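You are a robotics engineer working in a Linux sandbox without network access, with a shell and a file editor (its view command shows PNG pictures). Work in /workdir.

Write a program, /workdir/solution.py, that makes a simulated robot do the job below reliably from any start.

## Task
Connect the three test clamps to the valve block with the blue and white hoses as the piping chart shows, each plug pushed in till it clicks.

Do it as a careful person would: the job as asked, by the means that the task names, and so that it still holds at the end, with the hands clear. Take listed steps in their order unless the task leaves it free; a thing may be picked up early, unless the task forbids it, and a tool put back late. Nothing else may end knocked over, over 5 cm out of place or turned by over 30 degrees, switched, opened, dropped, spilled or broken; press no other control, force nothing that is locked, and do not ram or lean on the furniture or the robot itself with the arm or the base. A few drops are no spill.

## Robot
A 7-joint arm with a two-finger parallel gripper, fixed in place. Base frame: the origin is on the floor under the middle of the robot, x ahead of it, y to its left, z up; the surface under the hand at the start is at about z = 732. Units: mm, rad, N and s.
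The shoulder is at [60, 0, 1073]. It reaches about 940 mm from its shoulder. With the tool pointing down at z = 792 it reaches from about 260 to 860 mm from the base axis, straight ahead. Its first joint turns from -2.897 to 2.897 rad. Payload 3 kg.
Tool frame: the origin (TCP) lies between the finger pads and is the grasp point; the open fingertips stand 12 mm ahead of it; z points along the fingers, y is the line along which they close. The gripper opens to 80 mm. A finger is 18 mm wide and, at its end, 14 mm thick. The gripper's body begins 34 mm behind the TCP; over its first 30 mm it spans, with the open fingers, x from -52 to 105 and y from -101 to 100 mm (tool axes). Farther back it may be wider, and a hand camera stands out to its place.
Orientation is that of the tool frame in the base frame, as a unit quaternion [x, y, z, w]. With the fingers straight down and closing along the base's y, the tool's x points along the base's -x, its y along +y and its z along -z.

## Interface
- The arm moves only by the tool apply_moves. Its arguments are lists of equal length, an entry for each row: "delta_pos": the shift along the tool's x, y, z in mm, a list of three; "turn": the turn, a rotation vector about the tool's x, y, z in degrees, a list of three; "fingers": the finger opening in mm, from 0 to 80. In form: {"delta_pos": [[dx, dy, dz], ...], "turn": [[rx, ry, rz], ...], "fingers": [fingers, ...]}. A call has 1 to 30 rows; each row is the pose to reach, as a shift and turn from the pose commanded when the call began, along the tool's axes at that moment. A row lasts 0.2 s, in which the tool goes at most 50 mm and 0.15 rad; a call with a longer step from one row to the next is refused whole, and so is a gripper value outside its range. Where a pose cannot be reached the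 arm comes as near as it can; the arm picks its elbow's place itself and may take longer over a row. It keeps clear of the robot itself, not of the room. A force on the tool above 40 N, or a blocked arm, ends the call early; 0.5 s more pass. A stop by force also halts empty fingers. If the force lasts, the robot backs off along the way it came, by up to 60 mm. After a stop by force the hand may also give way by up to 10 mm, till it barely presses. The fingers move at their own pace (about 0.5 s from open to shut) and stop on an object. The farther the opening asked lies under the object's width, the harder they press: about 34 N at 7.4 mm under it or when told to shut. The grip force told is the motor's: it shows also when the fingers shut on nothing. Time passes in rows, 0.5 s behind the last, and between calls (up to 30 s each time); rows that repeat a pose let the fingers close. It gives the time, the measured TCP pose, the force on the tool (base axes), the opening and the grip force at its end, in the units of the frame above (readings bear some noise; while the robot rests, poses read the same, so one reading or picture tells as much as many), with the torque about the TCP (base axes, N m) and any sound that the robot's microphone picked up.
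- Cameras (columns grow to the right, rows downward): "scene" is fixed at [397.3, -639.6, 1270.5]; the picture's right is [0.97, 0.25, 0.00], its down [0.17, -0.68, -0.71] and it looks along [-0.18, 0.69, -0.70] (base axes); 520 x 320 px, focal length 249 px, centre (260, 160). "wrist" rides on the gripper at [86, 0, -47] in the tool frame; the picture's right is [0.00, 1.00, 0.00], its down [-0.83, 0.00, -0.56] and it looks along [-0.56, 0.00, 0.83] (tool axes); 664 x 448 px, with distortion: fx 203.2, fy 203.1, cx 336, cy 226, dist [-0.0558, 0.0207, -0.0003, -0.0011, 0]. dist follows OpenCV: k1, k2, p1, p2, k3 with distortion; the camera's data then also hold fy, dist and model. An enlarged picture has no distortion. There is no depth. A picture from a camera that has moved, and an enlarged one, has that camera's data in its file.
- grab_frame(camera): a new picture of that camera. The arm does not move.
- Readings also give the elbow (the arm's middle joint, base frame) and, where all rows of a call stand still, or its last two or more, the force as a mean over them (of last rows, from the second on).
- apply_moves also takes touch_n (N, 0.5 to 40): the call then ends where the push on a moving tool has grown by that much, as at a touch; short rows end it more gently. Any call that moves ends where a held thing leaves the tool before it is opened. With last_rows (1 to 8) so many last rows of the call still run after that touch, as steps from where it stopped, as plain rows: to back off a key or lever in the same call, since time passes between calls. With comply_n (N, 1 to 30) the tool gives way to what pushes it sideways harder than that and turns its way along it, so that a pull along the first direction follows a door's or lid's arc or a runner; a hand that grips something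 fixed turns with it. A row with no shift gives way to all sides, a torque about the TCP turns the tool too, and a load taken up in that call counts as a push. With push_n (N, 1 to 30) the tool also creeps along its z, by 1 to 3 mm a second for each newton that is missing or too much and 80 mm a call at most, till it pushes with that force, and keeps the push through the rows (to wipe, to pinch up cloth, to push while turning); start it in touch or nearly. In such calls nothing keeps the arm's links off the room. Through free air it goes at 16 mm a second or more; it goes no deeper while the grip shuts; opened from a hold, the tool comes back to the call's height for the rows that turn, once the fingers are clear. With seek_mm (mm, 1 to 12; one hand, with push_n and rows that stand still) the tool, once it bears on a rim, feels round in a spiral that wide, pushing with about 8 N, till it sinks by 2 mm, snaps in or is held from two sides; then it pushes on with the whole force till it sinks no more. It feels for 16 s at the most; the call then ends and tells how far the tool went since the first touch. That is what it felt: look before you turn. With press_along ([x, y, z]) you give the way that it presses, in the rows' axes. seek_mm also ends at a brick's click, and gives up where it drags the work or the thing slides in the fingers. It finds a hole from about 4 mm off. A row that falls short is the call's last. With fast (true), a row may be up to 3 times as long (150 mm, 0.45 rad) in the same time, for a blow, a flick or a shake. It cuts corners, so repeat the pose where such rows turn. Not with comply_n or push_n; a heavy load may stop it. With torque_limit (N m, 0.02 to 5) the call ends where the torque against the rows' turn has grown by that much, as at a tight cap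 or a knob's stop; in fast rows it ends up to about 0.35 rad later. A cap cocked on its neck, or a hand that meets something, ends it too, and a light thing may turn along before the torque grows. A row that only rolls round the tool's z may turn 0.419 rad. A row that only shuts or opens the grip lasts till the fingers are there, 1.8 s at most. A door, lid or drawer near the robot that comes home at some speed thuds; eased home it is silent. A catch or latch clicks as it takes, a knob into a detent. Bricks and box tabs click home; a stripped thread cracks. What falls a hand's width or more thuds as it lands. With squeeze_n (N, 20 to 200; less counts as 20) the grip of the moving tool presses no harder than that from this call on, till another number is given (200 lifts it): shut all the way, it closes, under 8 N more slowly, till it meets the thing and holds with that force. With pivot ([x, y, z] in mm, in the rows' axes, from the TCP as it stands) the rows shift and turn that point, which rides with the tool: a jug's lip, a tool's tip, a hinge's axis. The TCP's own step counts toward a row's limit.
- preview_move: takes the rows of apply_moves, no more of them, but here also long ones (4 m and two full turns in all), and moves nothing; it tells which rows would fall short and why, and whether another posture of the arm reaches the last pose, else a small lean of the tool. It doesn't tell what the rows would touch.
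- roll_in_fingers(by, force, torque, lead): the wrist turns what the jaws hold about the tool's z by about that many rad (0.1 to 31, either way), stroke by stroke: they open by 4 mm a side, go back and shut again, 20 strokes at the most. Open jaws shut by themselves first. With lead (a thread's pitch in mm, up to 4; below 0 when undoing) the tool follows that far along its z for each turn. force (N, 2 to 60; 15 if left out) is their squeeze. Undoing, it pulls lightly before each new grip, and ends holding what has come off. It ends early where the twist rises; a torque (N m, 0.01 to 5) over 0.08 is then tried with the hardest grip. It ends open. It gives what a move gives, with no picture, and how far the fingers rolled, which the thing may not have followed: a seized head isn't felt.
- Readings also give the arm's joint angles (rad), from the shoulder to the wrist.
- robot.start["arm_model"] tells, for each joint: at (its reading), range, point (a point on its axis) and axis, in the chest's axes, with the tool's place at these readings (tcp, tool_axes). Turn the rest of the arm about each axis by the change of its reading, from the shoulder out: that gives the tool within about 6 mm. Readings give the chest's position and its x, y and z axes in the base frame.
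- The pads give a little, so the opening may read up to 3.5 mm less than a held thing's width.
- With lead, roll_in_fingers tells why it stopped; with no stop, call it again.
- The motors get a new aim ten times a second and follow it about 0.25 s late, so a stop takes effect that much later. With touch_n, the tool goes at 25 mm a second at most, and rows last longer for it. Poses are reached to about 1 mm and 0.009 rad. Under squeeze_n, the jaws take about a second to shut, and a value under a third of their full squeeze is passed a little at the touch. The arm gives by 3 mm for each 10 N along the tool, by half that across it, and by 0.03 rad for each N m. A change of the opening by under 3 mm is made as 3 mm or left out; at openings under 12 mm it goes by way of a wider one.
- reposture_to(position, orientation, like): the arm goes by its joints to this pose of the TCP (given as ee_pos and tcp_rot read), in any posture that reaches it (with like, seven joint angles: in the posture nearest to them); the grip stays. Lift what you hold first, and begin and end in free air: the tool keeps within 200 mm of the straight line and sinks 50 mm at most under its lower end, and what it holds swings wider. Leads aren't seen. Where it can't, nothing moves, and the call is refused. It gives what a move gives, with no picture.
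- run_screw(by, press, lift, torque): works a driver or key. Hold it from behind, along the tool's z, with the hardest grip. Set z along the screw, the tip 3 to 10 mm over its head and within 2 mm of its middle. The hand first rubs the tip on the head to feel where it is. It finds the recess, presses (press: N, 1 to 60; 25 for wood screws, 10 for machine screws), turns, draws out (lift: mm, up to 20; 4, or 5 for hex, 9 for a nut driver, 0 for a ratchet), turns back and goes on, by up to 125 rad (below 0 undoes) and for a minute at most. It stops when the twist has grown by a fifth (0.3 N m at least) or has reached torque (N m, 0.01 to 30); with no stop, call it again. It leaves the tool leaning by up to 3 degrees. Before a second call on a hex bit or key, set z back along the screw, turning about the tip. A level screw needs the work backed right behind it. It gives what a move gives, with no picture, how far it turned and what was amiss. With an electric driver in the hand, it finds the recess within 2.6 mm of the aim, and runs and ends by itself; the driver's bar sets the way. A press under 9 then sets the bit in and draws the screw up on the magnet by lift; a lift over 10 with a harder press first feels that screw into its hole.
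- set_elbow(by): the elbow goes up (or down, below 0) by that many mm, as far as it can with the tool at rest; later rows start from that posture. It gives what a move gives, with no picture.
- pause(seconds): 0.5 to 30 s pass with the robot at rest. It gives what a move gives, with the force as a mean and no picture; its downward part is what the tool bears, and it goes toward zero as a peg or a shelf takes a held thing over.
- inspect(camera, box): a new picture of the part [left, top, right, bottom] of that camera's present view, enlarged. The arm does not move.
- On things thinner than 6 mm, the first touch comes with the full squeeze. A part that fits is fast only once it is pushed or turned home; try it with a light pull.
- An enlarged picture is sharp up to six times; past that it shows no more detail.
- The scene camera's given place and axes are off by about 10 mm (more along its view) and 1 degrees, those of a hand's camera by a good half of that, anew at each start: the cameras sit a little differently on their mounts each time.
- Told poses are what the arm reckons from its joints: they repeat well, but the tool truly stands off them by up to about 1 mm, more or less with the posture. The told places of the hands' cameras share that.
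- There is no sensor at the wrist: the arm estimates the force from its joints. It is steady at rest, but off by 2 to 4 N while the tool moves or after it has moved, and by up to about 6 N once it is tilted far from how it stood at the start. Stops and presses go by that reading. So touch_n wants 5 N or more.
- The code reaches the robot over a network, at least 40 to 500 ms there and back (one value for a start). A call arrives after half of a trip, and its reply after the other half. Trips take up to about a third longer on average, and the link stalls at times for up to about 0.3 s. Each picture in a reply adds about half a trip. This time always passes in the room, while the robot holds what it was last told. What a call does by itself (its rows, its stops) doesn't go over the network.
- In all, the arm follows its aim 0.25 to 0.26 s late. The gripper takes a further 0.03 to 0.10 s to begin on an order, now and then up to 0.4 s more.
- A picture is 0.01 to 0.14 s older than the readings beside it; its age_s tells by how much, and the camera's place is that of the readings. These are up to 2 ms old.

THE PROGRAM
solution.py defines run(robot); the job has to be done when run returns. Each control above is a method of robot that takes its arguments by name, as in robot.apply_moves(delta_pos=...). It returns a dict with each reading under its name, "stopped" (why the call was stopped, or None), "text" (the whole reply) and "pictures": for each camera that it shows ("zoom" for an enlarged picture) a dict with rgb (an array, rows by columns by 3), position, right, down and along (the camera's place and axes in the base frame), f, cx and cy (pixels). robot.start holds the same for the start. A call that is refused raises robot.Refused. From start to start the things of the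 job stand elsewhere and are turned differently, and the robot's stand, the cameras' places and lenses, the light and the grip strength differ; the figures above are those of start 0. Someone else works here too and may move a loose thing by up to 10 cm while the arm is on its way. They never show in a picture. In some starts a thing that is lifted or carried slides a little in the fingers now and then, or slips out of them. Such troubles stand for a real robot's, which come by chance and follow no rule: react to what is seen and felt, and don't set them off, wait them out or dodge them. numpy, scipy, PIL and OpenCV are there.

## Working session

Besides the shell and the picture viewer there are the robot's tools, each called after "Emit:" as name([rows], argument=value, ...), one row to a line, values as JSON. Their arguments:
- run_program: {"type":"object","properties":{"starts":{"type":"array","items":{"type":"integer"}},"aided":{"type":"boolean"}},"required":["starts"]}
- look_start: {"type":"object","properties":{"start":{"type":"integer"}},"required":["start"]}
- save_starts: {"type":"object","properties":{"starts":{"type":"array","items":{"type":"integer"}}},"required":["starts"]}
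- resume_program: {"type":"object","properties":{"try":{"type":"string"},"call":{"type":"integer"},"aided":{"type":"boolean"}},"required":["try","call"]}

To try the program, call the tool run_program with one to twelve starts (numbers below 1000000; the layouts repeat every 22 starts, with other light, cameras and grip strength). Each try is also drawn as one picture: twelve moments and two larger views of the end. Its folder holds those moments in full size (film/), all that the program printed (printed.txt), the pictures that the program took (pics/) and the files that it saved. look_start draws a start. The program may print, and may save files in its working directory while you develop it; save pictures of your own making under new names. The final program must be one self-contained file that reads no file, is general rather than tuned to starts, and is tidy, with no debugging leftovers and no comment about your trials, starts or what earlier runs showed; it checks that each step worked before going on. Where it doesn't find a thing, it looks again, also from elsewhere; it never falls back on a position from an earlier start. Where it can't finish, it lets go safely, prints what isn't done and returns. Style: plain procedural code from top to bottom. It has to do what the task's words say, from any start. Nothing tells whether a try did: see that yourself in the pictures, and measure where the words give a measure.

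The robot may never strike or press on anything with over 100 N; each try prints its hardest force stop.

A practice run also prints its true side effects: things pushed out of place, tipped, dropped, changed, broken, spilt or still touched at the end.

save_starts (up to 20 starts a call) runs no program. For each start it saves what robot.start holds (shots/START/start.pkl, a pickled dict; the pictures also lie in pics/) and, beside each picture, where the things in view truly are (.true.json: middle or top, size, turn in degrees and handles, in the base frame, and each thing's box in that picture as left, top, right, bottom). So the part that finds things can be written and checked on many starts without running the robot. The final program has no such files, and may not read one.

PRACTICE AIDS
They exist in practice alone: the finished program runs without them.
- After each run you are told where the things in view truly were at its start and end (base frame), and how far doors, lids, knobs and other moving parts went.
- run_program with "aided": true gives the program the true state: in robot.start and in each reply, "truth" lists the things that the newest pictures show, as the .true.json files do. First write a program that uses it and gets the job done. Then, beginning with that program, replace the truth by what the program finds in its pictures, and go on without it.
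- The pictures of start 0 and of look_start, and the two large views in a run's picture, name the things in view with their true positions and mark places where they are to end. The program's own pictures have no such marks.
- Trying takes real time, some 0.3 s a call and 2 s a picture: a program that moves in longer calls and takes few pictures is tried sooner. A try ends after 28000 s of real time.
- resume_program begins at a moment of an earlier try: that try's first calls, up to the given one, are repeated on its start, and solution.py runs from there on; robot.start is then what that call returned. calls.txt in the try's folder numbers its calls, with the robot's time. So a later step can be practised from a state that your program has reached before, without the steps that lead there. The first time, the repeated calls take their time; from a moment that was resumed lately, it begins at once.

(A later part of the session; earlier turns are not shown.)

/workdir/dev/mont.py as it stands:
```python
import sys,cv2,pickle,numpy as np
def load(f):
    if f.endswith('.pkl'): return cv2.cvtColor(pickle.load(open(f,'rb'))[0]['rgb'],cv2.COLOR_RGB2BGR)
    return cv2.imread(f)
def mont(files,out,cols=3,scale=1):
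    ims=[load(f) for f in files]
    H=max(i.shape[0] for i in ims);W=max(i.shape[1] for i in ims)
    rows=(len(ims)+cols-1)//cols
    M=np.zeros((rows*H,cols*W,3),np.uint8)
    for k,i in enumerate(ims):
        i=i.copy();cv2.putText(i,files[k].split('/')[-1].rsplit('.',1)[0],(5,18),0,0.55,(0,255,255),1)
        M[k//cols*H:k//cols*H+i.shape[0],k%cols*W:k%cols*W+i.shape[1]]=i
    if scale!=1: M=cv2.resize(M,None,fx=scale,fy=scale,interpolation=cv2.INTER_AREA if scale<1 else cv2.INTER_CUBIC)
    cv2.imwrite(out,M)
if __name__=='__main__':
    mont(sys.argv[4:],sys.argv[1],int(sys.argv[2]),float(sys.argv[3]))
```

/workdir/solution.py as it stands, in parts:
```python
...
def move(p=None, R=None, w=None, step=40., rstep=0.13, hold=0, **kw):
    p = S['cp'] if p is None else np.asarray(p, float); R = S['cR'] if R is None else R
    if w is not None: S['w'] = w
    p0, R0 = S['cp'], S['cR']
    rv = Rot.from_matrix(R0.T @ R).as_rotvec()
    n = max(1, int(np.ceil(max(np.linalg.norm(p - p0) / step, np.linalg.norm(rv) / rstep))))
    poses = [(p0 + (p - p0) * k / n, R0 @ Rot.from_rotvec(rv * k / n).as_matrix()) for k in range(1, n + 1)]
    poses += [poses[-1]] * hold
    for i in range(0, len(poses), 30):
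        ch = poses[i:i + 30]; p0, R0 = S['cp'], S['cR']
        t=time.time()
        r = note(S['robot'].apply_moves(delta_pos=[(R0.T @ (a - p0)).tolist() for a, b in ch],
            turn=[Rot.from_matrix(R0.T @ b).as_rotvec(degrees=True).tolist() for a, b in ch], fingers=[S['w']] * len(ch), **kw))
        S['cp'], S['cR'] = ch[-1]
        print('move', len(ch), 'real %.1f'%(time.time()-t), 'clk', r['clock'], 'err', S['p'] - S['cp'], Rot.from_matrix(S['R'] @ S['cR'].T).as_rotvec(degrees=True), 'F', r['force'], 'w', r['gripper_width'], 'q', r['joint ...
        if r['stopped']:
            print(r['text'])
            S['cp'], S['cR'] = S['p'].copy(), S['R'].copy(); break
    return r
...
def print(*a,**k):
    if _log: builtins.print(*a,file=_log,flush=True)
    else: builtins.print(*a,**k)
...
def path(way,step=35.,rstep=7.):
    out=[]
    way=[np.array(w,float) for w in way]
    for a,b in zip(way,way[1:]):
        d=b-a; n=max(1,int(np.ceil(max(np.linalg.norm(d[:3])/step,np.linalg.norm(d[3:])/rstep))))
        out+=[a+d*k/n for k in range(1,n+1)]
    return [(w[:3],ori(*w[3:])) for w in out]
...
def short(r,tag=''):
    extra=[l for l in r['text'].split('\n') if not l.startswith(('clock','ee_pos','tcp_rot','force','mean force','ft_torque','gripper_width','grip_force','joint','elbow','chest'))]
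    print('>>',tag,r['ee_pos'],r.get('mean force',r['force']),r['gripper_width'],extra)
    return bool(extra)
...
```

View /workdir/v/a.png

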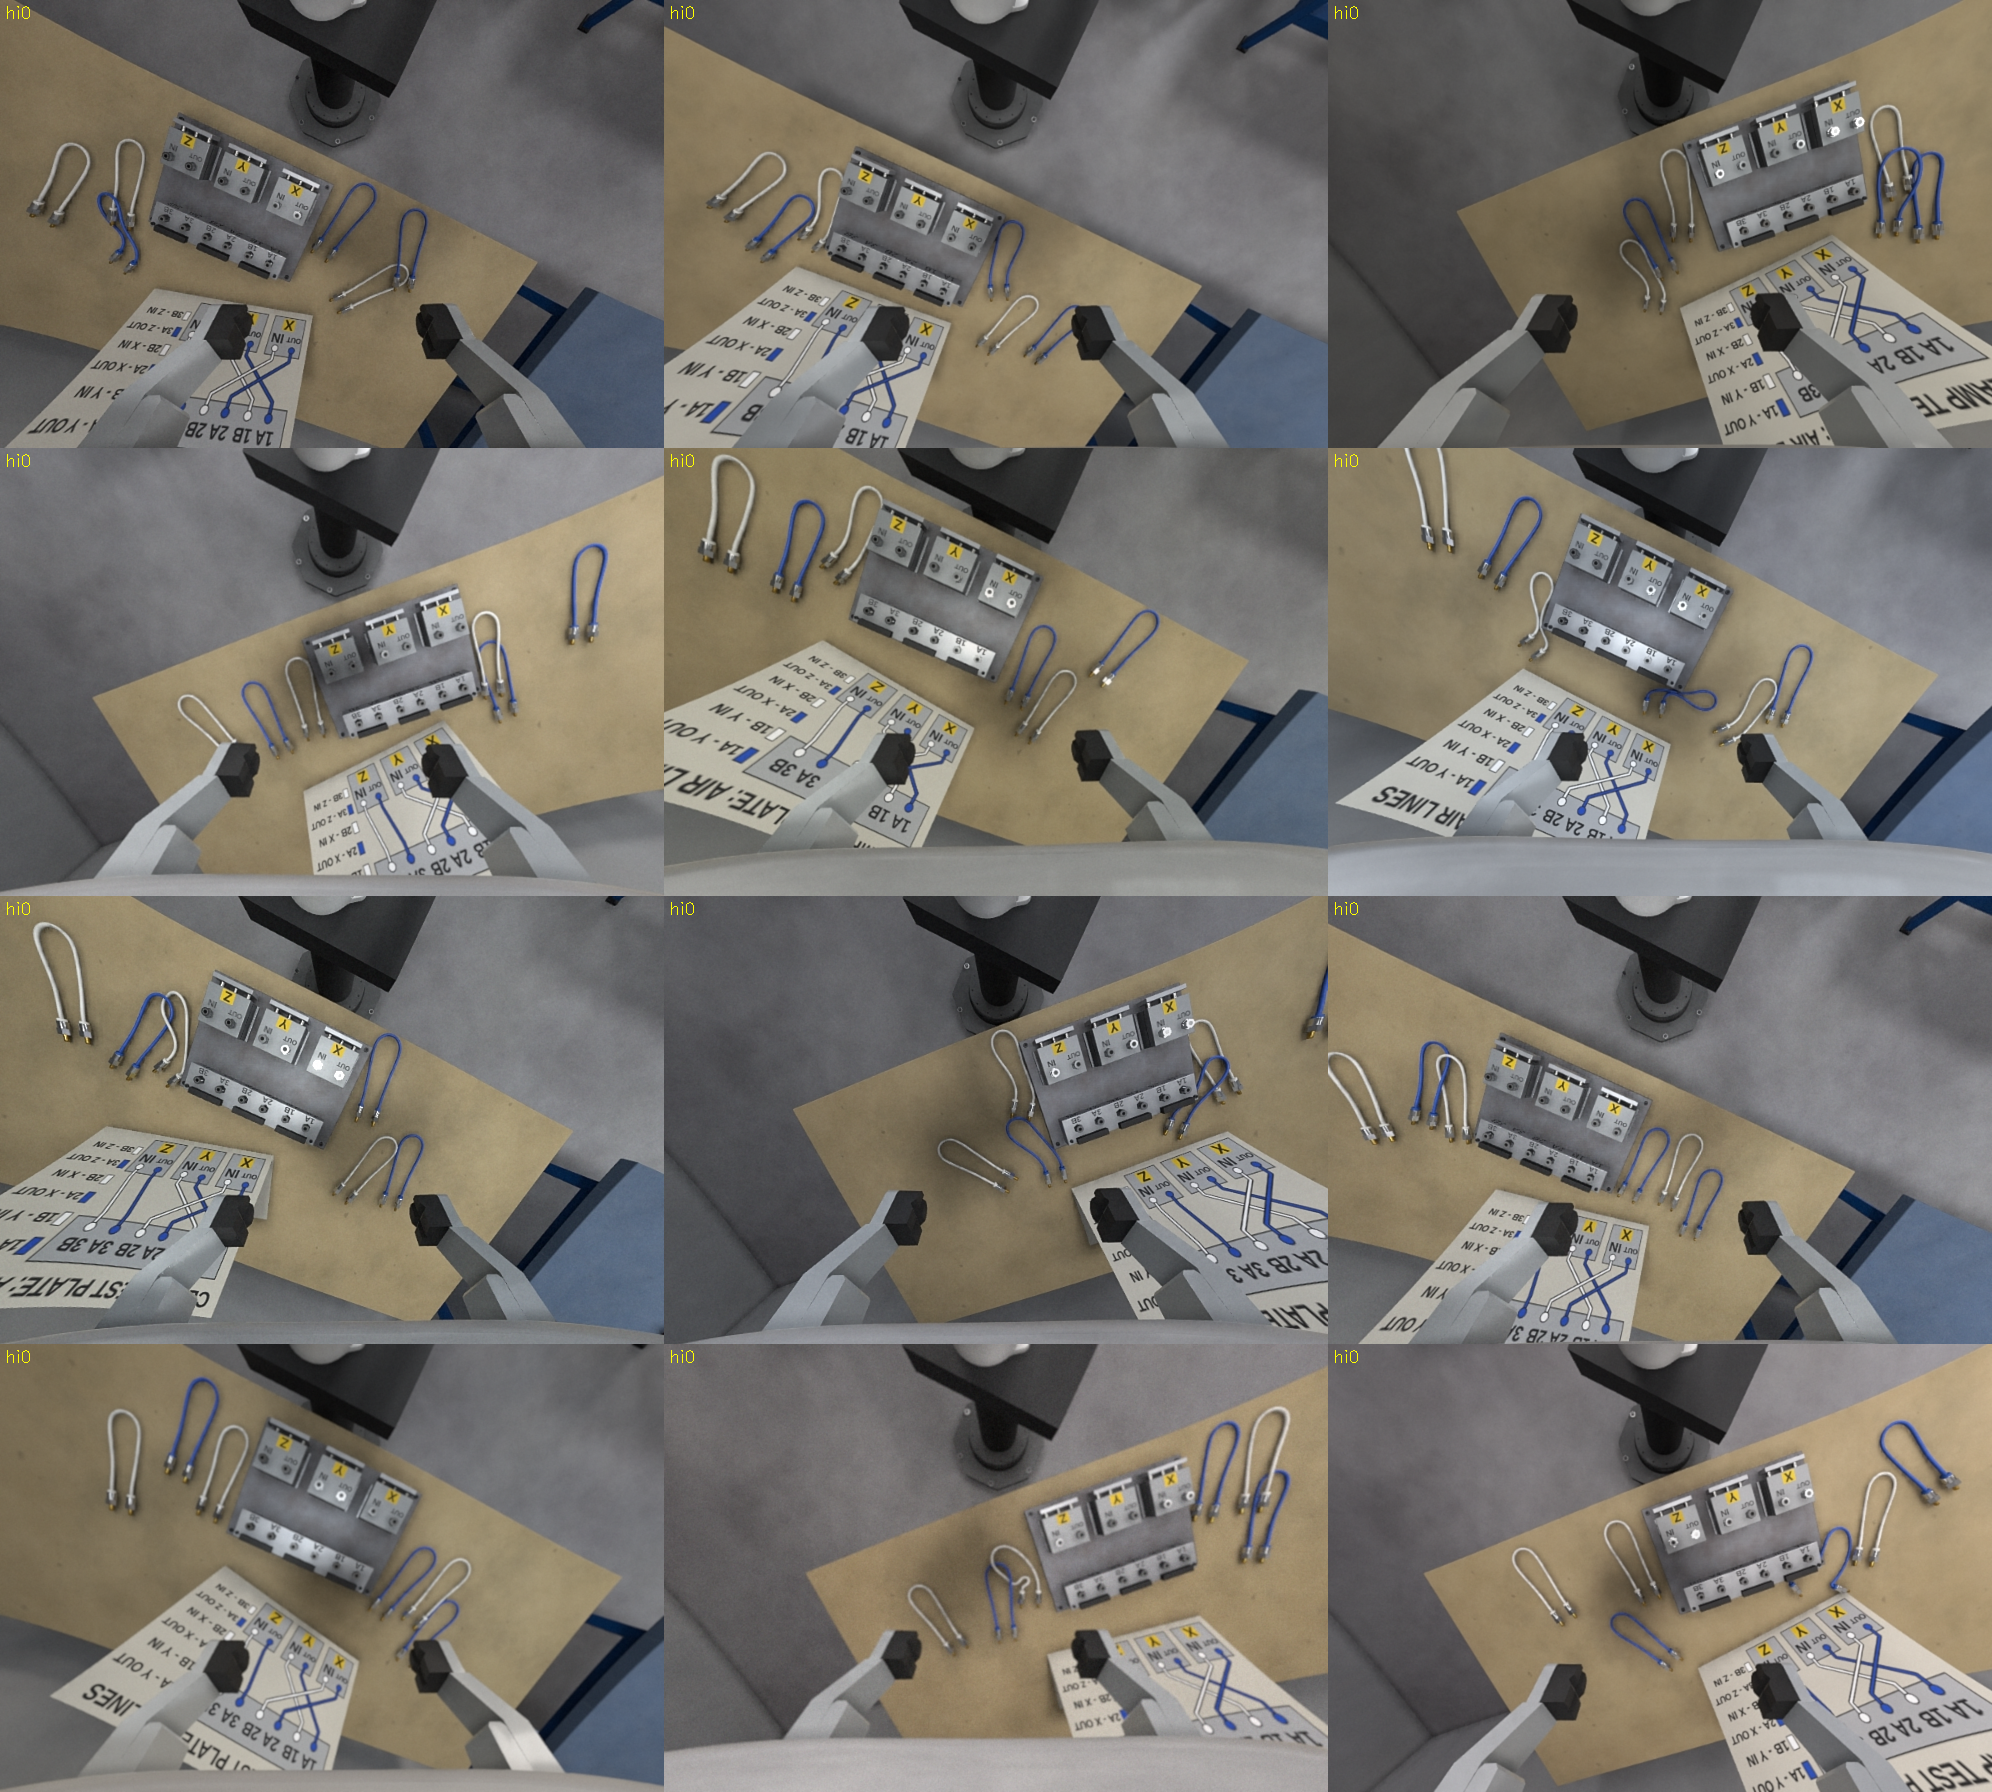

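```bash
cd /workdir; cat dev/e3.py | head -40; cat dev/geo1.py | head -70; python3 dev/mont.py v/a.png 3 1 runs/005_start0/c{0,1,2,3,4,5}z.pkl
```

```text
def run(robot):
    init(robot)
    sc=robot.start['pictures']['scene']
    d=unit(np.array([480,-200,950])-sc['position'])
    R=frame(-EZ-d*(-EZ@d), d)
    move([480,-200,900],R,hold=2)
    zoom('scene',S['p']-60*R[:,2],75,'prof')
    R=frame(R[:,2], -R[:,0])
    move([480,-200,900],R,hold=2)
    zoom('scene',S['p']-60*R[:,2],75,'prof2')
    R=grasp_frame([1,-.17,0],45)
    move([700,-400,850],R,w=36)
    r=robot.grab_frame(camera='wrist')
    c,P,u,t=min(plugs(r['truth']),key=lambda p:np.linalg.norm(p[1]-[746,-426,728]))
    u[2]=0;u=unit(u);print(P,u)
    R=grasp_frame(u,45); P=P-3*u
    move(P+[0,0,40],R)
    move(P+[0,0,8],R,step=10,hold=2)
    shot('wrist',name='p2')
    r=move(w=0,hold=4); print(r['text'])
    shot('wrist',name='p3')
    move(P+[-50,0,150],R,step=20,hold=3)
    shot('wrist',name='p4'); zoom('scene',S['p']-[0,0,40],110,'p4s')
    move([560,-300,1000],R,step=20,hold=3)
    shot('wrist',name='p4b'); zoom('scene',S['p']-[0,0,60],130,'p4bs')
    R2=grasp_frame(-EZ,45,down=np.array([-1.,0,0]))
    move([480,-250,1000],R2,step=20,hold=3)
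    shot('wrist',name='p5'); zoom('scene',S['p']-[0,0,40],130,'p5s')
    R3=grasp_frame(-EZ,45,down=np.array([0,1.,0]))
    move([489,-141,900],R3,step=20,hold=3)
    shot('wrist',name='p6'); zoom('scene',S['p']-[0,0,0],100,'p6s')
    move([489,-141,835],R3,step=20,hold=3)
    shot('wrist',name='p7'); shot('wrist',[256,220,416,400],'p7z'); zoom('scene',S['p']-[0,0,0],70,'p7s')
import pickle,numpy as np,cv2,sys
sys.path.insert(0,'dev')
from lib0 import *
from scipy.optimize import least_squares
obs={
0:{'ZO':(87,71),'YI':(235,71),'YO':(338,71),'XI':(487,71),'XO':(590,71),'3B':(62,336),'3A':(151,336),'2B':(248,336),'2A':(337,336),'1B':(434,337),'1A':(523,337)},
1:{'ZO':(758,129),'YI':(903,129),'YO':(1004,129),'XI':(1149,129),'XO':(1249,129),'3B':(799,317),'3A':(864,317),'2B':(936,317),'2A':(1002,317),'1B':(1073,317),'1A':(1139,317)},
2:{'XO':(1701,37),'XI':(1678,69),'YO':(1639,125),'YI':(1603,174),'ZO':(1535,270),'1A':(1804,124),'1B':(1791,160),'2A':(1776,205),'2B':(1759,256),'3A':(1736,323),'3B':(1710,402)},
3:{'ZI':(224,467),'ZO':(251,487),'YI':(295,524),'YO':(333,556),'XI':(407,617),'XO':(473,672),'3B':(158,572),'3A':(176,600),'2B':(199,634),'2A':(224,671),'1B':(258,721),'1A':(295,776)},
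4:{'ZO':(1130,507),'YI':(1122,636),'YO':(1117,711),'XI':(1111,802),'XO':(1108,857),'3B':(908,459),'3A':(918,552),'2B':(927,639),'2A':(935,710),'1B':(943,777),'1A':(949,832)},
5:{'ZI':(1920,674),'ZO':(1855,710),'YI':(1767,758),'YO':(1710,789),'XI':(1633,830),'XO':(1584,857),'3B':(1816,494),'3A':(1747,540),'2B':(1678,585),'2A':(1618,625),'1B':(1558,664),'1A':(1506,699)}}
pics=[pickle.load(open(f'runs/005_start0/c{k}z.pkl','rb'))[0] for k in range(6)]
def refine(g,u,v):
    for it in range(2):
        x0,y0=int(round(u)),int(round(v)); r=16
        x1,y1=max(x0-r,0),max(y0-r,0)
        w=cv2.resize(g[y1:y0+r+1,x1:x0+r+1],None,fx=4,fy=4,interpolation=cv2.INTER_LINEAR)
        c=(int((u-x1+.5)*4),int((v-y1+.5)*4)); d=np.median(w[c[1]-4:c[1]+5,c[0]-4:c[0]+5])
        n,l=cv2.connectedComponents((w<d+24).astype(np.uint8),connectivity=4)
        ys,xs=np.nonzero(l==l[c[1],c[0]]); u,v=(xs.mean()+.5)/4-.5+x1,(ys.mean()+.5)/4-.5+y1
    return u,v,np.sqrt(len(xs)/16/np.pi)*2
O=[]
for k,o in obs.items():
    g=cv2.cvtColor(pics[k]['rgb'],cv2.COLOR_RGB2GRAY).astype(np.float32)
    for n,(u,v) in o.items():
        u-=664*(k%3); v-=447*(k//3); a,b,d=refine(g,u,v)
        if np.hypot(a-u,b-v)<2: O.append((k,n,a+.5,b+.5,d))
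names=sorted({o[1] for o in O})
def cam(pic,x):
    Rc=np.column_stack([pic['right'],pic['down'],pic['along']])
    R2=Rc@Rot.from_rotvec(x[3:6]).as_matrix()
    return dict(pic,position=pic['position']+Rc@x[:3],right=R2[:,0],down=R2[:,1],along=R2[:,2])
def res(x):
    cs=[cam(p,x) for p in pics]; P=x[6:].reshape(-1,3)
    return np.concatenate([project(cs[k],P[names.index(n)])-(u,v) for k,n,u,v,d in O])
x0=np.r_[np.zeros(6),np.tile([570,20,790.],len(names))]
s=least_squares(res,x0,loss='soft_l1',f_scale=.5)
print(s.x[:3],np.degrees(s.x[3:6]),np.sqrt(np.mean(s.fun**2)))
P=s.x[6:].reshape(-1,3)
for n,p in zip(names,P): print(n,p)
print([round(d*((P[names.index(n)]-pics[k]['position'])@pics[k]['along'])/pics[k]['f'],1) for k,n,u,v,d in O if k==0])
for k in range(6): print(k,s.fun.reshape(-1,2)[[o[0]==k for o in O]].mean(0),s.fun.reshape(-1,2)[[o[0]==k for o in O]].std(0))
print(np.sqrt(np.diag(np.linalg.inv(s.jac.T@s.jac)))[:9]*.3)
cs=[cam(p,s.x) for p in pics]
pickle.dump(s.x[:6],open('dev/cal0.pkl','wb'))
def tri(*ob):
    A=np.zeros((3,3));b=np.zeros(3)
    for k,u,v in ob:
        c=cs[k];u-=664*(k%3); v-=447*(k//3)
        d=unit(c['along']+c['right']*(u+.5-c['cx'])/c['f']+c['down']*(v+.5-c['cy'])/c['f']);M=np.eye(3)-np.outer(d,d);A+=M;b+=M@c['position']
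    return np.linalg.solve(A,b)
def onz(k,u,v,z):
    c=cs[k];u-=664*(k%3); v-=447*(k//3)
    d=c['along']+c['right']*(u+.5-c['cx'])/c['f']+c['down']*(v+.5-c['cy'])/c['f']
    return c['position']+d*(z-c['position'][2])/d[2]
print('Y label',tri((2,1567,129),(3,357,510),(4,1176,675),(5,1755,814)))
print('X label',tri((2,1646,38),(3,491,598),(4,1158,825)))
print('valve front corner 1A',tri((0,570,282),(1,1185,277),(4,986,857),(5,1507,749)))
print('valve front corner 3B',tri((0,18,281),(1,753,277)))
print('Y clamp far corner',tri((0,206,120),(1,881,163),(4,1088,611)),tri((0,376,120),(1,1039,163),(4,1086,735)))
print('coil',tri((0,229,394),(1,926,349),(4,879,623)),tri((0,358,394),(1,1017,349),(4,893,727)))
print('plate corner',tri((3,320,864),(5,1450,690)),tri((3,616,634),(4,1191,866)))
```

View /workdir/v/a.png

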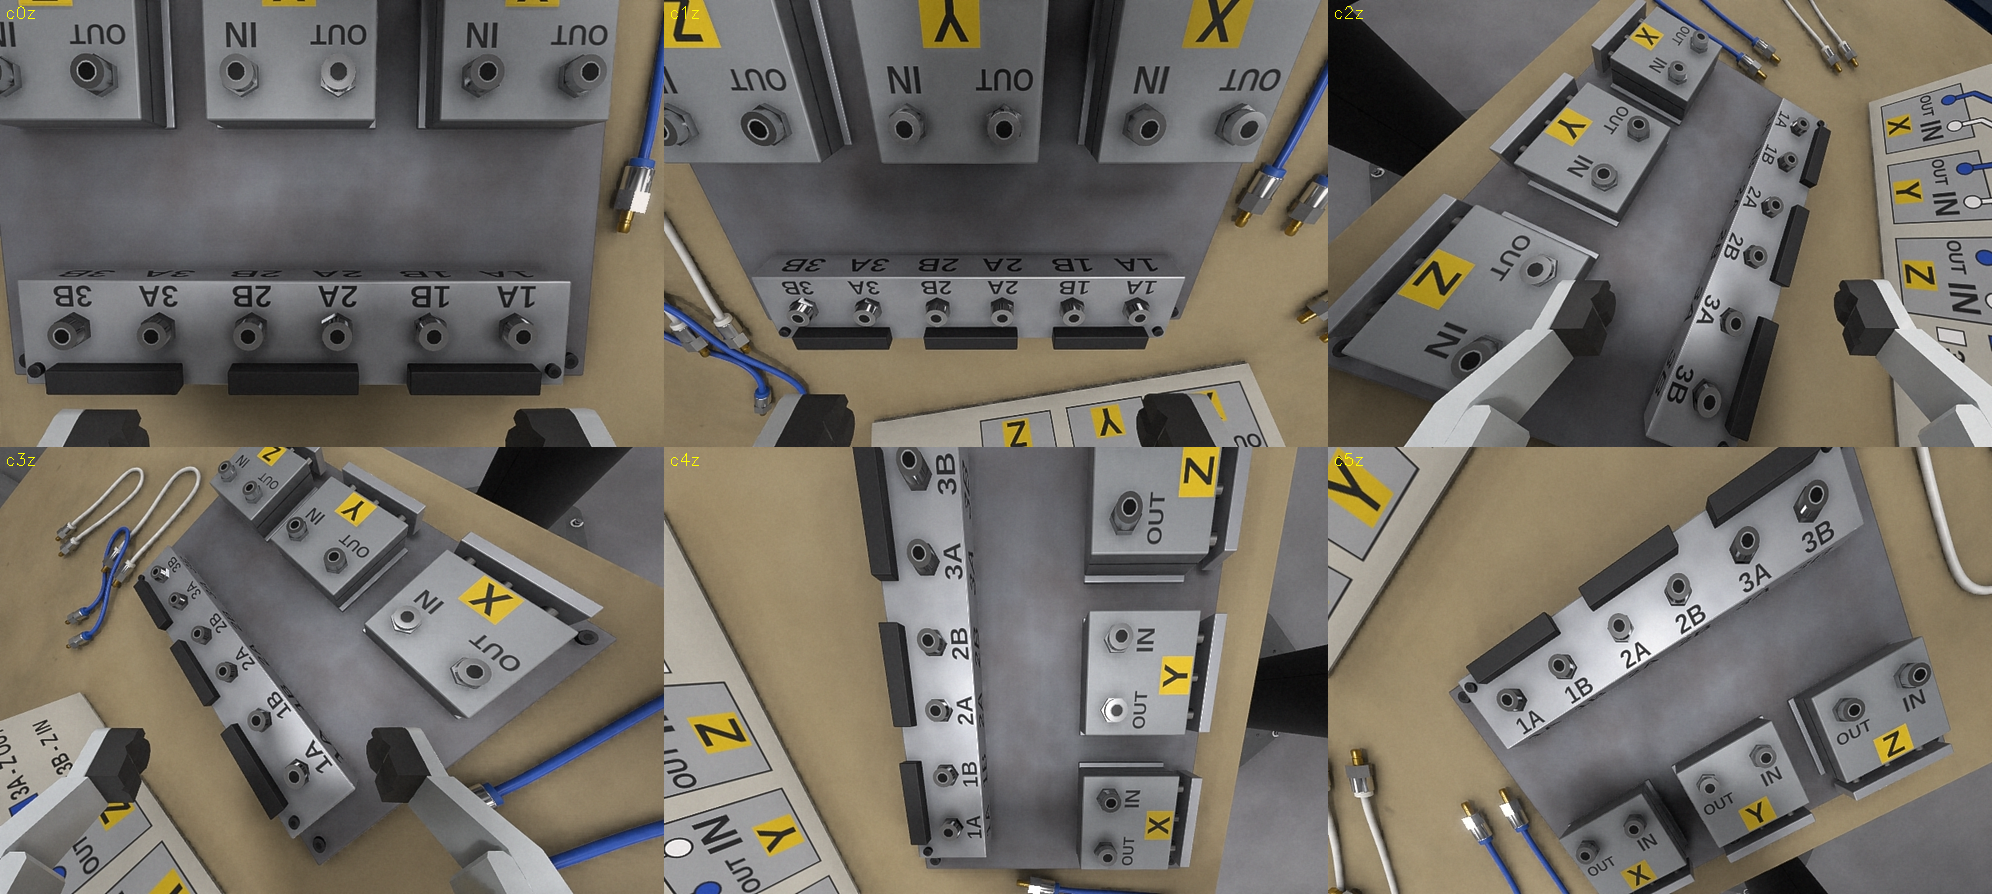

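```bash
mkdir -p /workdir/src; cd /workdir; cat > src/a_base.py <<'EOF'
"""Connects three test clamps to a valve block with six hoses, as the piping chart shows.

Lengths are in mm. A pose is [x, y, z, yaw, pitch, roll] with angles in degrees: with pitch and roll zero the
fingers point down and the hand camera stands out towards the yaw; a positive pitch swings the fingers that way too.
"""
from itertools import combinations
from types import SimpleNamespace

import cv2
import numpy as np
from scipy import ndimage
from scipy.optimize import least_squares, linear_sum_assignment
from scipy.spatial.transform import Rotation

UP = np.array([0.0, 0.0, 1.0])

# The test plate in its own frame: x from the clamps to the valve block, y to the left, z above the table.
VALVE_PORTS = {name: np.array([67.0, y, 53.0]) for name, y in
               zip(("1A", "1B", "2A", "2B", "3A", "3B"), (124, 76, 24, -24, -76, -124))}
CLAMP_PORTS = {name: np.array([-67.0, y, 64.0]) for name, y in
               zip(("X OUT", "X IN", "Y OUT", "Y IN", "Z OUT", "Z IN"), (142, 94, 24, -24, -94, -142))}
PORTS = {**VALVE_PORTS, **CLAMP_PORTS}
LABEL_X, LABEL_PITCH, LABEL_Z = -112.0, 118.0, 51.0

now = SimpleNamespace()      # the robot, its newest readings and what it was last told
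world = SimpleNamespace()    # what has been found out about the scene


class Trouble(Exception):
    """A step did not work out."""


# ---------------------------------------------------------------- geometry

def unit(v):
    v = np.asarray(v, float)
    return v / np.maximum(np.linalg.norm(v, axis=-1, keepdims=True), 1e-9)


def heading(degrees):
    a = np.radians(degrees)
    return np.stack([np.cos(a), np.sin(a), np.zeros_like(a)], -1)


def azimuth(v):
    return np.degrees(np.arctan2(v[..., 1], v[..., 0]))


def wrap(degrees):
    return (degrees + 180.0) % 360.0 - 180.0


def axes_of(poses):
    angles = np.asarray(poses, float)[..., [3, 5, 4]] + [0, 180, 0]
    turns = Rotation.from_euler("ZXY", angles.reshape(-1, 3), degrees=True)
    return turns.as_matrix().reshape(angles.shape + (3,))


def pose_of(position, axes):
    yaw, roll, pitch = Rotation.from_matrix(axes @ np.diag([1.0, -1.0, -1.0])).as_euler("ZXY", degrees=True)
    return np.r_[position, yaw, -pitch, roll]


def placed(frame, points):
    """Points of a frame (x, y, z, yaw) that stands on the table, in the base frame."""
    return np.asarray(points, float) @ Rotation.from_euler("z", frame[3], degrees=True).as_matrix().T + frame[:3]


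def seen_from(frame, points):
    return (np.asarray(points, float) - frame[:3]) @ Rotation.from_euler("z", frame[3], degrees=True).as_matrix()


# ---------------------------------------------------------------- talking to the robot

def note(reply):
    now.reply = reply
    now.position = np.array(reply["ee_pos"], float)
    now.axes = Rotation.from_quat(reply["tcp_rot"]).as_matrix()
    now.joints = np.array(reply["joint angles"], float)
    now.force = np.array(reply.get("mean force", reply["force"]), float)
    now.width = reply["gripper_width"]
    if reply["stopped"]:
        now.pose = pose_of(now.position, now.axes)
    return reply


def steps_along(way, step=40.0, turn=7.0):
    """Rows from the first pose of a way through the others."""
    rows = []
    for a, b in zip(way, way[1:]):
        change = np.asarray(b, float) - a
        count = int(np.ceil(max(np.linalg.norm(change[:3]) / step, np.linalg.norm(change[3:]) / turn, 1)))
        rows += [a + change * k / count for k in range(1, count + 1)]
    return np.array(rows)


def send(rows, **options):
    """Runs rows of poses; tells whether they ran to their end."""
    rows = np.asarray(rows, float)
    for first in range(0, len(rows), 30):
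        part = rows[first:first + 30]
        origin, axes = now.pose[:3], axes_of(now.pose)
        now.pose = part[-1].copy()
        reply = note(now.robot.apply_moves(
            delta_pos=((part[:, :3] - origin) @ axes).tolist(),
            turn=Rotation.from_matrix(axes.T @ axes_of(part)).as_rotvec(degrees=True).tolist(),
            fingers=[now.opening] * len(part), **options))
        log("send", len(part), "t", reply["clock"], "to", part[-1], "err", now.position - part[-1, :3], "F", now.force, "w", now.width, "q", now.joints, reply["stopped"] or "", reply.get("heard", ""))  #DBG
        if reply["stopped"]:
            return False
    return True


def go(*way, step=40.0, turn=7.0, rest=0, **options):
    """Goes through poses; the first one's yaw is reached the short way round."""
    start = now.pose.copy()
    start[3] = way[0][3] + wrap(start[3] - way[0][3])
    rows = steps_along([start, *way], step, turn)
    return send(np.r_[rows, np.repeat(rows[-1:], rest, 0)], **options)


def shifted(pose, by):
    return np.r_[pose[:3] + by, pose[3:]]


def set_fingers(opening):
    now.opening = opening
    return send([now.pose] * 3)
EOF
cat > src/b_cam.py <<'EOF'


# ---------------------------------------------------------------- pictures

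def camera_of(picture):
    return SimpleNamespace(
        rgb=picture["rgb"], told_place=np.array(picture["position"], float),
        told_axes=np.column_stack([picture["right"], picture["down"], picture["along"]]),
        focal=np.array([picture["f"], picture.get("fy", picture["f"])]),
        centre=np.array([picture["cx"], picture["cy"]]), dist=picture.get("dist"))


def true_pose(view, mount=None):
    """Place and axes of the hand camera, allowing for how it sits on its mount."""
    mount = world.mount if mount is None else mount
    return view.told_place + view.told_axes @ mount[:3], view.told_axes @ Rotation.from_rotvec(mount[3:]).as_matrix()


def project(view, points, mount=None):
    place, axes = true_pose(view, mount)
    local = (np.asarray(points, float) - place) @ axes
    xy = local[..., :2] / np.maximum(local[..., 2:], 1.0)
    if view.dist is not None:
        r2 = np.minimum((xy ** 2).sum(-1, keepdims=True), 4.0)
        xy = xy * (1 + view.dist[0] * r2 + view.dist[1] * r2 ** 2)
    return view.centre + view.focal * xy


def top_view(view, origin, yaw, size, scale):
    """The picture laid flat on a level plane: rows run along the yaw, columns to its left. Also each pixel's place."""
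    along, across = ((np.arange(int(s * scale)) - (int(s * scale) - 1) / 2) / scale for s in size)
    places = origin + along[:, None, None] * heading(yaw) + across[None, :, None] * heading(yaw + 90.0)
    return sample(view, places), places


def sample(view, places):
    pixels = (project(view, places) - 0.5).astype(np.float32)
    return cv2.remap(view.rgb, pixels[..., 0], pixels[..., 1], cv2.INTER_LINEAR).astype(np.float32)


def hand_camera(position, axes):
    return SimpleNamespace(**{**vars(world.lens), "told_place": position + axes @ world.lens.told_place,
                              "told_axes": axes @ world.lens.told_axes})


def take_picture(points=None):
    """A picture of the hand camera: the whole view, or enlarged to take in the given points."""
    if points is None:
        return keep(camera_of(now.robot.grab_frame(camera="wrist")["pictures"]["wrist"]))  #DBG
        return camera_of(now.robot.grab_frame(camera="wrist")["pictures"]["wrist"])
    pixels = project(hand_camera(now.position, now.axes), points)
    limit = np.array(world.lens.rgb.shape[1::-1])
    low, high = np.clip(pixels.min(0), 0, limit - 20), np.clip(pixels.max(0), 20, limit)
    box = [int(v) for v in (*low, *np.maximum(high, low + 20))]
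    return keep(camera_of(now.robot.inspect(camera="wrist", box=box)["pictures"]["zoom"]))  #DBG
    return camera_of(now.robot.inspect(camera="wrist", box=box)["pictures"]["zoom"])


def viewing_pose(place, yaw, pitch):
    """The pose that puts the hand camera at a place; at a pitch of 34 it looks straight down."""
    pose = np.array([0, 0, 0, yaw, pitch, 0.0])
    pose[:3] = place - axes_of(pose) @ world.lens.told_place
    return pose


def corners(x, y, z):
    return np.array([[a, b, c] for a in x for b in y for c in z], float)


def blobs(mask, places, scale):
    """Centre, area and places of each patch of a mask."""
    labels, count = ndimage.label(mask)
    found = []
    for k, box in enumerate(ndimage.find_objects(labels), 1):
        points = places[box][labels[box] == k]
        found.append((points.mean(0), len(points) / scale ** 2, points))
    return found
EOF
cat > src/c_plate.py <<'EOF'


# ---------------------------------------------------------------- the test plate

def yellow(rgb):
    red, green, blue = np.moveaxis(rgb, -1, 0)
    return (red > 50) & (green > 0.65 * red) & (green < 1.1 * red) & (blue < 0.45 * green)


def plate_from_labels(view, table):
    """The plate's frame from the clamps' three yellow labels, or None."""
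    below = np.r_[view.told_place[:2], table + LABEL_Z]
    flat, places = top_view(view, below, 0.0, (1200, 1200), 0.7)
    patches = cv2.morphologyEx(yellow(flat).astype(np.uint8), cv2.MORPH_CLOSE, np.ones((5, 5)))
    labels = [centre for centre, area, _ in blobs(patches, places, 0.7) if 300 < area < 1500]
    best, frame = 16.0, None
    for trio in combinations(labels, 3):
        for k in range(3):
            left, middle, right = np.roll(trio, k, 0)
            misfit = abs(np.linalg.norm(left - right) / 2 - LABEL_PITCH) + np.linalg.norm(left + right - 2 * middle)
            if misfit < best:
                yaw = azimuth(left - right) - 90
                yaw = wrap(yaw if heading(yaw) @ middle > 0 else yaw + 180)
                best, frame = misfit, np.r_[(np.mean(trio, 0) - LABEL_X * heading(yaw))[:2], table, yaw]
    return frame


def hole_scores(grey, scale):
    """How much each pixel looks like the middle of a port: a dark disc, lighter all round."""
    grey = np.log(grey + 20)
    disc = cv2.getStructuringElement(cv2.MORPH_ELLIPSE, (int(4.5 * scale) | 1,) * 2).astype(np.float32)
    inside = cv2.filter2D(grey, -1, disc / disc.sum())
    smooth = cv2.GaussianBlur(grey, (0, 0), 0.4 * scale)
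    rim = [ndimage.shift(smooth, 4.7 * scale * heading(a)[:2], order=1, mode="nearest") for a in range(0, 360, 30)]
    return np.clip(np.sort(rim, 0)[:6].mean(0) - inside, 0, 0.8)


def hole_middle(view, guess):
    """The middle of the dark disc round a guess, from a circle through its edge; None if it is not clear."""
    radii, rays = np.arange(1.5, 6.01, 0.1), heading(np.arange(0, 360, 10.0))
    for _ in range(2):
        grey = np.log(sample(view, guess + rays[:, None] * radii[None, :, None]).mean(-1) + 20)
        rise = ndimage.gaussian_filter1d(grey, 3, axis=1, order=1) * (np.abs(radii - 3.8) < 1.4)
        edge = radii[rise.argmax(1)]
        design = np.c_[rays[:, :2], np.ones(len(rays))]
        fit = least_squares(lambda c: design @ c - edge, [0, 0, 3.8], loss="soft_l1", f_scale=0.15)
        guess = guess + np.r_[fit.x[:2], 0]
    return guess if np.median(np.abs(fit.fun)) < 0.2 and abs(fit.x[2] - 3.8) < 0.5 else None


def ports_in(view, reach):
    """Pixel of each port that a picture shows, looked for within reach of where it is expected."""
    scale, found = 3.0, {}
    for row in (VALVE_PORTS, CLAMP_PORTS):
        layout = np.array(list(row.values()))
        middle = placed(world.plate, layout.mean(0))
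        flat, places = top_view(view, middle, world.plate[3], (2 * reach + 40, 2 * reach + 330), scale)
        score = hole_scores(flat.mean(-1), scale)
        wide = cv2.dilate(score, np.ones((7, 7)))
        shifts = np.mgrid[-reach:reach + 1, -reach:reach + 1].reshape(2, -1).T
        best = 0.0, None
        for slant in np.linspace(-0.04, 0.04, 9):
            for stretch in np.linspace(0.96, 1.04, 9):
                offsets = shifts[:, None] + layout[:, 1:2] * [slant, stretch]
                cells = np.round(offsets * scale + (np.array(score.shape) - 1) / 2).astype(int)
                totals = wide[cells[..., 0], cells[..., 1]].sum(1)
                if totals.max() > best[0]:
                    best = totals.max(), cells[totals.argmax()]
        if best[0] < 1.0:
            continue
        for name, (i, j) in zip(row, best[1]):
            near = np.s_[i - 6:i + 7, j - 6:j + 7]
            peak = np.unravel_index(score[near].argmax(), score[near].shape)
            hole = hole_middle(view, places[near][peak]) if score[near][peak] > 0.15 else None
            if hole is not None:
                found[name] = project(view, hole)
    return found


def adjust(sightings):
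    """Fits the plate's frame and the camera's seat on its mount to all ports seen so far."""
    def misfit(x):
        pixels = [(project(view, placed(x[:4], [PORTS[name] for name in found]), x[4:]) - list(found.values())).ravel()
                  for view, found in sightings]
        return np.concatenate(pixels + [x[4:7] / 20, x[7:] / 0.04])

    fit = least_squares(misfit, np.r_[world.plate, world.mount], loss="soft_l1", f_scale=0.7,
                        x_scale=[1] * 7 + [0.004] * 3)
    world.plate, world.mount = fit.x[:4], fit.x[4:]
    log("adjust", [len(f) for v, f in sightings], world.plate, world.mount[:3], np.degrees(world.mount[3:]), "rms", np.sqrt(np.mean(fit.fun ** 2)))  #DBG
    return np.median(np.abs(fit.fun))
EOF
cat > dev/dbg.py <<'EOF'
import pickle, builtins, time, copy
np.set_printoptions(precision=2, suppress=True, linewidth=250)
_log = open('log.txt', 'w') if globals().get('OFFLINE') is None else None
_n = [0]
def log(*a):
    if _log: builtins.print(*a, file=_log, flush=True)
    elif globals().get('VERBOSE'): builtins.print(*a)
def keep(view):
    _n[0] += 1
    if _log:
        pickle.dump((vars(view), {k: v for k, v in vars(world).items() if k not in ('lens',)}, now.pose, now.position, now.axes, now.joints), open('v%03d.pkl' % _n[0], 'wb'))
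        log('picture', _n[0])
    return view
EOF
cat > dev/s1.py <<'EOF'
def run(robot):
    now.robot = robot; now.opening = 80.0
    note(robot.start); now.pose = pose_of(now.position, now.axes)
    lens = camera_of(robot.start["pictures"]["wrist"])
    lens.told_place, lens.told_axes = (lens.told_place - now.position) @ now.axes, now.axes.T @ lens.told_axes
    world.lens, world.mount = lens, np.zeros(6)
    for az in (25, 0, 50):
        go(viewing_pose(440*heading(az)+1200*UP, az+180, 22), rest=1)
        world.plate = plate_from_labels(take_picture(), 720.0)
        log('plate', world.plate)
        if world.plate is not None: break
    sightings=[]
    for place, yaw, pitch in (((30,0,360),180,50),((-20,-90,330),260,15),((-120,0,330),180,8),((-20,90,330),100,15)):
        go(viewing_pose(placed(world.plate,place), world.plate[3]+yaw, pitch), rest=2)
        view = take_picture(placed(world.plate, corners((-90,90),(-160,160),(55,))))
        found = ports_in(view, 16)
        if found:
            sightings.append((view,found)); adjust(sightings)
    go(viewing_pose(placed(world.plate,(-20,0,380)), world.plate[3]+180, -25), rest=2)
    take_picture()
    take_picture(placed(world.plate, np.r_[corners((120,),(-300,300),(0,)),corners((400,),(-330,330),(270,))]))
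    for side in (1,-1):
        go(viewing_pose(placed(world.plate,(30,side*250,480)), world.plate[3]+180, 22), rest=2)
        take_picture(placed(world.plate, corners((-200,260),(side*90,side*640),(0,))))
        pickle.dump(robot.grab_frame(camera='wrist').get('truth'),open('truth%d.pkl'%side,'wb'))
EOF
cat src/a_base.py dev/dbg.py src/b_cam.py src/c_plate.py dev/s1.py > solution.py
cat > dev/off.py <<'EOF'
import glob,pickle,sys
def load(parts=None,verbose=True):
    g={'OFFLINE':1,'VERBOSE':verbose,'__name__':'sol'}
    fs=sorted(glob.glob('/workdir/src/*.py')); fs.insert(1,'/workdir/dev/dbg.py')
    for f in fs: exec(compile(open(f).read(),f,'exec'),g)
    return g
EOF
cat > dev/t4.py <<'EOF'
import sys; sys.path.insert(0,'dev')
from off import *
globals().update(load())
world.mount=np.zeros(6)
for k in range(12):
    v=camera_of(pickle.load(open(f'runs/007_start{k}/hi0.pkl','rb'))[0])
    print(k,plate_from_labels(v,720.))
world.plate=plate_from_labels(camera_of(pickle.load(open(f'runs/007_start0/hi0.pkl','rb'))[0]),720.)
S=[]
for k in range(6):
    v=camera_of(pickle.load(open(f'runs/005_start0/c{k}z.pkl','rb'))[0])
    t=time.time(); f=ports_in(v,16); print(time.time()-t)
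    if f: S.append((v,f)); adjust(S)
p=np.array([1,2,3,200,33,-12.]); print(pose_of(p[:3],axes_of(p)))
EOF
python3 dev/t4.py
```

```text
0 [558.96  -3.33 720.     0.05]
1 [614.11  42.85 720.    -0.01]
2 [277.71 429.27 720.    45.45]
3 None
4 [409.34  42.97 720.     0.67]
5 [404.91 104.32 720.    -0.01]
6 [455.05  43.88 720.    -0.4 ]
7 [285.49 428.51 720.    45.32]
8 [611.78  -3.2  720.     0.32]
9 [406.37 146.24 720.    -0.03]
10 None
11 None
0.2789614200592041
adjust [11] [558.39  -0.97 723.81   0.05] [-0. -0.  0.] [-0.19  0.06  0.01] rms 0.034502957332374115
0.2469329833984375
adjust [11, 11] [554.73  -0.44 720.32   0.41] [-0.   -4.24  2.93] [-0.19  0.19 -0.33] rms 0.12324639985645718
0.2627089023590088
adjust [11, 11, 9] [555.14   0.14 720.45   0.2 ] [ 0.86 -3.69  2.96] [-0.18  0.11 -0.14] rms 0.13609555099153745
0.25736498832702637
adjust [11, 11, 9, 8] [555.23   0.11 720.46   0.22] [ 0.9  -3.63  2.96] [-0.18  0.1  -0.17] rms 0.13716230276062766
0.2508237361907959
adjust [11, 11, 9, 8, 11] [555.49   0.23 720.19  -0.02] [ 1.15 -3.63  3.39] [-0.25  0.06  0.08] rms 0.19824677808797012
0.252821683883667
adjust [11, 11, 9, 8, 11, 12] [555.59   0.19 720.15   0.03] [ 1.17 -3.51  3.46] [-0.24  0.05  0.03] rms 0.19854626836817252
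[   1.    2.    3. -160.   33.  -12.]
```

```bash
cd /workdir; cat > dev/t4.py <<'EOF'
import sys; sys.path.insert(0,'dev')
from off import *
globals().update(load())
world.mount=np.zeros(6)
ims=[]
for k in range(12):
    v=camera_of(pickle.load(open(f'runs/007_start{k}/hi0.pkl','rb'))[0])
    flat, places = top_view(v, np.r_[v.told_place[:2],771], 0.0, (800, 800), 0.7)
    y=yellow(flat)
    patches = cv2.morphologyEx(y.astype(np.uint8), cv2.MORPH_CLOSE, np.ones((5, 5)))
    B=[(c[:2].round(),round(a)) for c,a,_ in blobs(patches, places, 0.7) if a>100]
    px=v.rgb.reshape(-1,3).astype(float); s=(px[:,1]-px[:,2])/(px[:,1]+10)
    print(k,np.median(px[np.argsort(-s)[:150]],0),'wood',np.median(px[(s>.2)&(s<.45)],0),B[:8])
    if k in(3,10,11): f=flat.copy(); f[y]=(255,0,0); ims.append(np.hstack([flat,f]))
cv2.imwrite('v/a.png',np.vstack(ims)[...,::-1])
EOF
python3 dev/t4.py
```

```text
0 [91.5 73.  13. ] wood [120. 107.  82.] [(array([ 447., -123.]), 418), (array([447.,  -4.]), 390), (array([447., 117.]), 351), (array([752., 226.]), 637), (array([771., 142.]), 271)]
1 [105.   85.5  13.5] wood [140. 124.  95.] [(array([502., -77.]), 386), (array([502.,  43.]), 355), (array([502., 163.]), 357), (array([789., 168.]), 512), (array([793., -18.]), 290)]
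2 [96.  77.5 13. ] wood [120. 108.  83.] [(array([114., 434.]), 345), (array([199., 349.]), 353), (array([285., 265.]), 343), (array([388., 577.]), 382), (array([463., 525.]), 629), (array([539., 469.]), 618)]
3 [121.5 102.   26.5] wood [154. 139. 108.] [(array([267., 367.]), 282), (array([350., 283.]), 312), (array([434., 199.]), 349), (array([530., 495.]), 390), (array([609., 443.]), 571), (array([687., 390.]), 559)]
4 [104.5  86.   14. ] wood [137. 123.  92.] [(array([297.,  42.]), 388), (array([296., 160.]), 351), (array([299., -77.]), 392), (array([624., -10.]), 512), (array([634.,  83.]), 520), (array([646., 176.]), 482)]
5 [96.  81.5 14.5] wood [139. 127.  96.] [(array([293., 104.]), 341), (array([293., -12.]), 359), (array([293., 221.]), 324), (array([640.,  81.]), 471), (array([646., 172.]), 473), (array([653., 263.]), 435)]
6 [86.5 71.5  4. ] wood [147. 134. 103.] [(array([342., -75.]), 402), (array([343.,  45.]), 382), (array([344., 164.]), 306), (array([653.,  79.]), 461), (array([677., -11.]), 500), (array([ 701., -102.]), 482)]
7 [75.  60.   4.5] wood [125. 113.  87.] [(array([124., 431.]), 335), (array([206., 349.]), 341), (array([290., 267.]), 339), (array([455., 578.]), 296)]
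8 [112.5  93.   15. ] wood [150. 135. 104.] [(array([499.,  -4.]), 382), (array([499., 116.]), 320), (array([ 501., -124.]), 386), (array([783., 260.]), 643), (array([792., 168.]), 353)]
9 [128.  106.5  29. ] wood [123. 111.  85.] [(array([295.,  28.]), 355), (array([294., 146.]), 327), (array([295., 265.]), 302), (array([640., 148.]), 447), (array([661., 238.]), 449), (array([682., 328.]), 384)]
10 [161.  133.   43.5] wood [152. 132. 101.] [(array([161., 461.]), 265), (array([243., 379.]), 276), (array([326., 297.]), 229)]
11 [124.5 100.   23.5] wood [153. 134. 103.] [(array([202., 371.]), 296), (array([286., 286.]), 320), (array([370., 202.]), 300), (array([481., 575.]), 555), (array([559., 525.]), 633)][ WARN:0@1.087] global loadsave.cpp:1063 imwrite_ Unsupported depth image for selected encoder is fallbacked to CV_8U.
```

```bash
cd /workdir; sed -i 's/if 300 < area < 1500/if 120 < area < 1200/; s/(blue < 0.45 \* green)/(blue < 0.52 * green)/' src/c_plate.py; cat src/a_base.py dev/dbg.py src/b_cam.py src/c_plate.py dev/s1.py > solution.py
```

```text
(no output)
```

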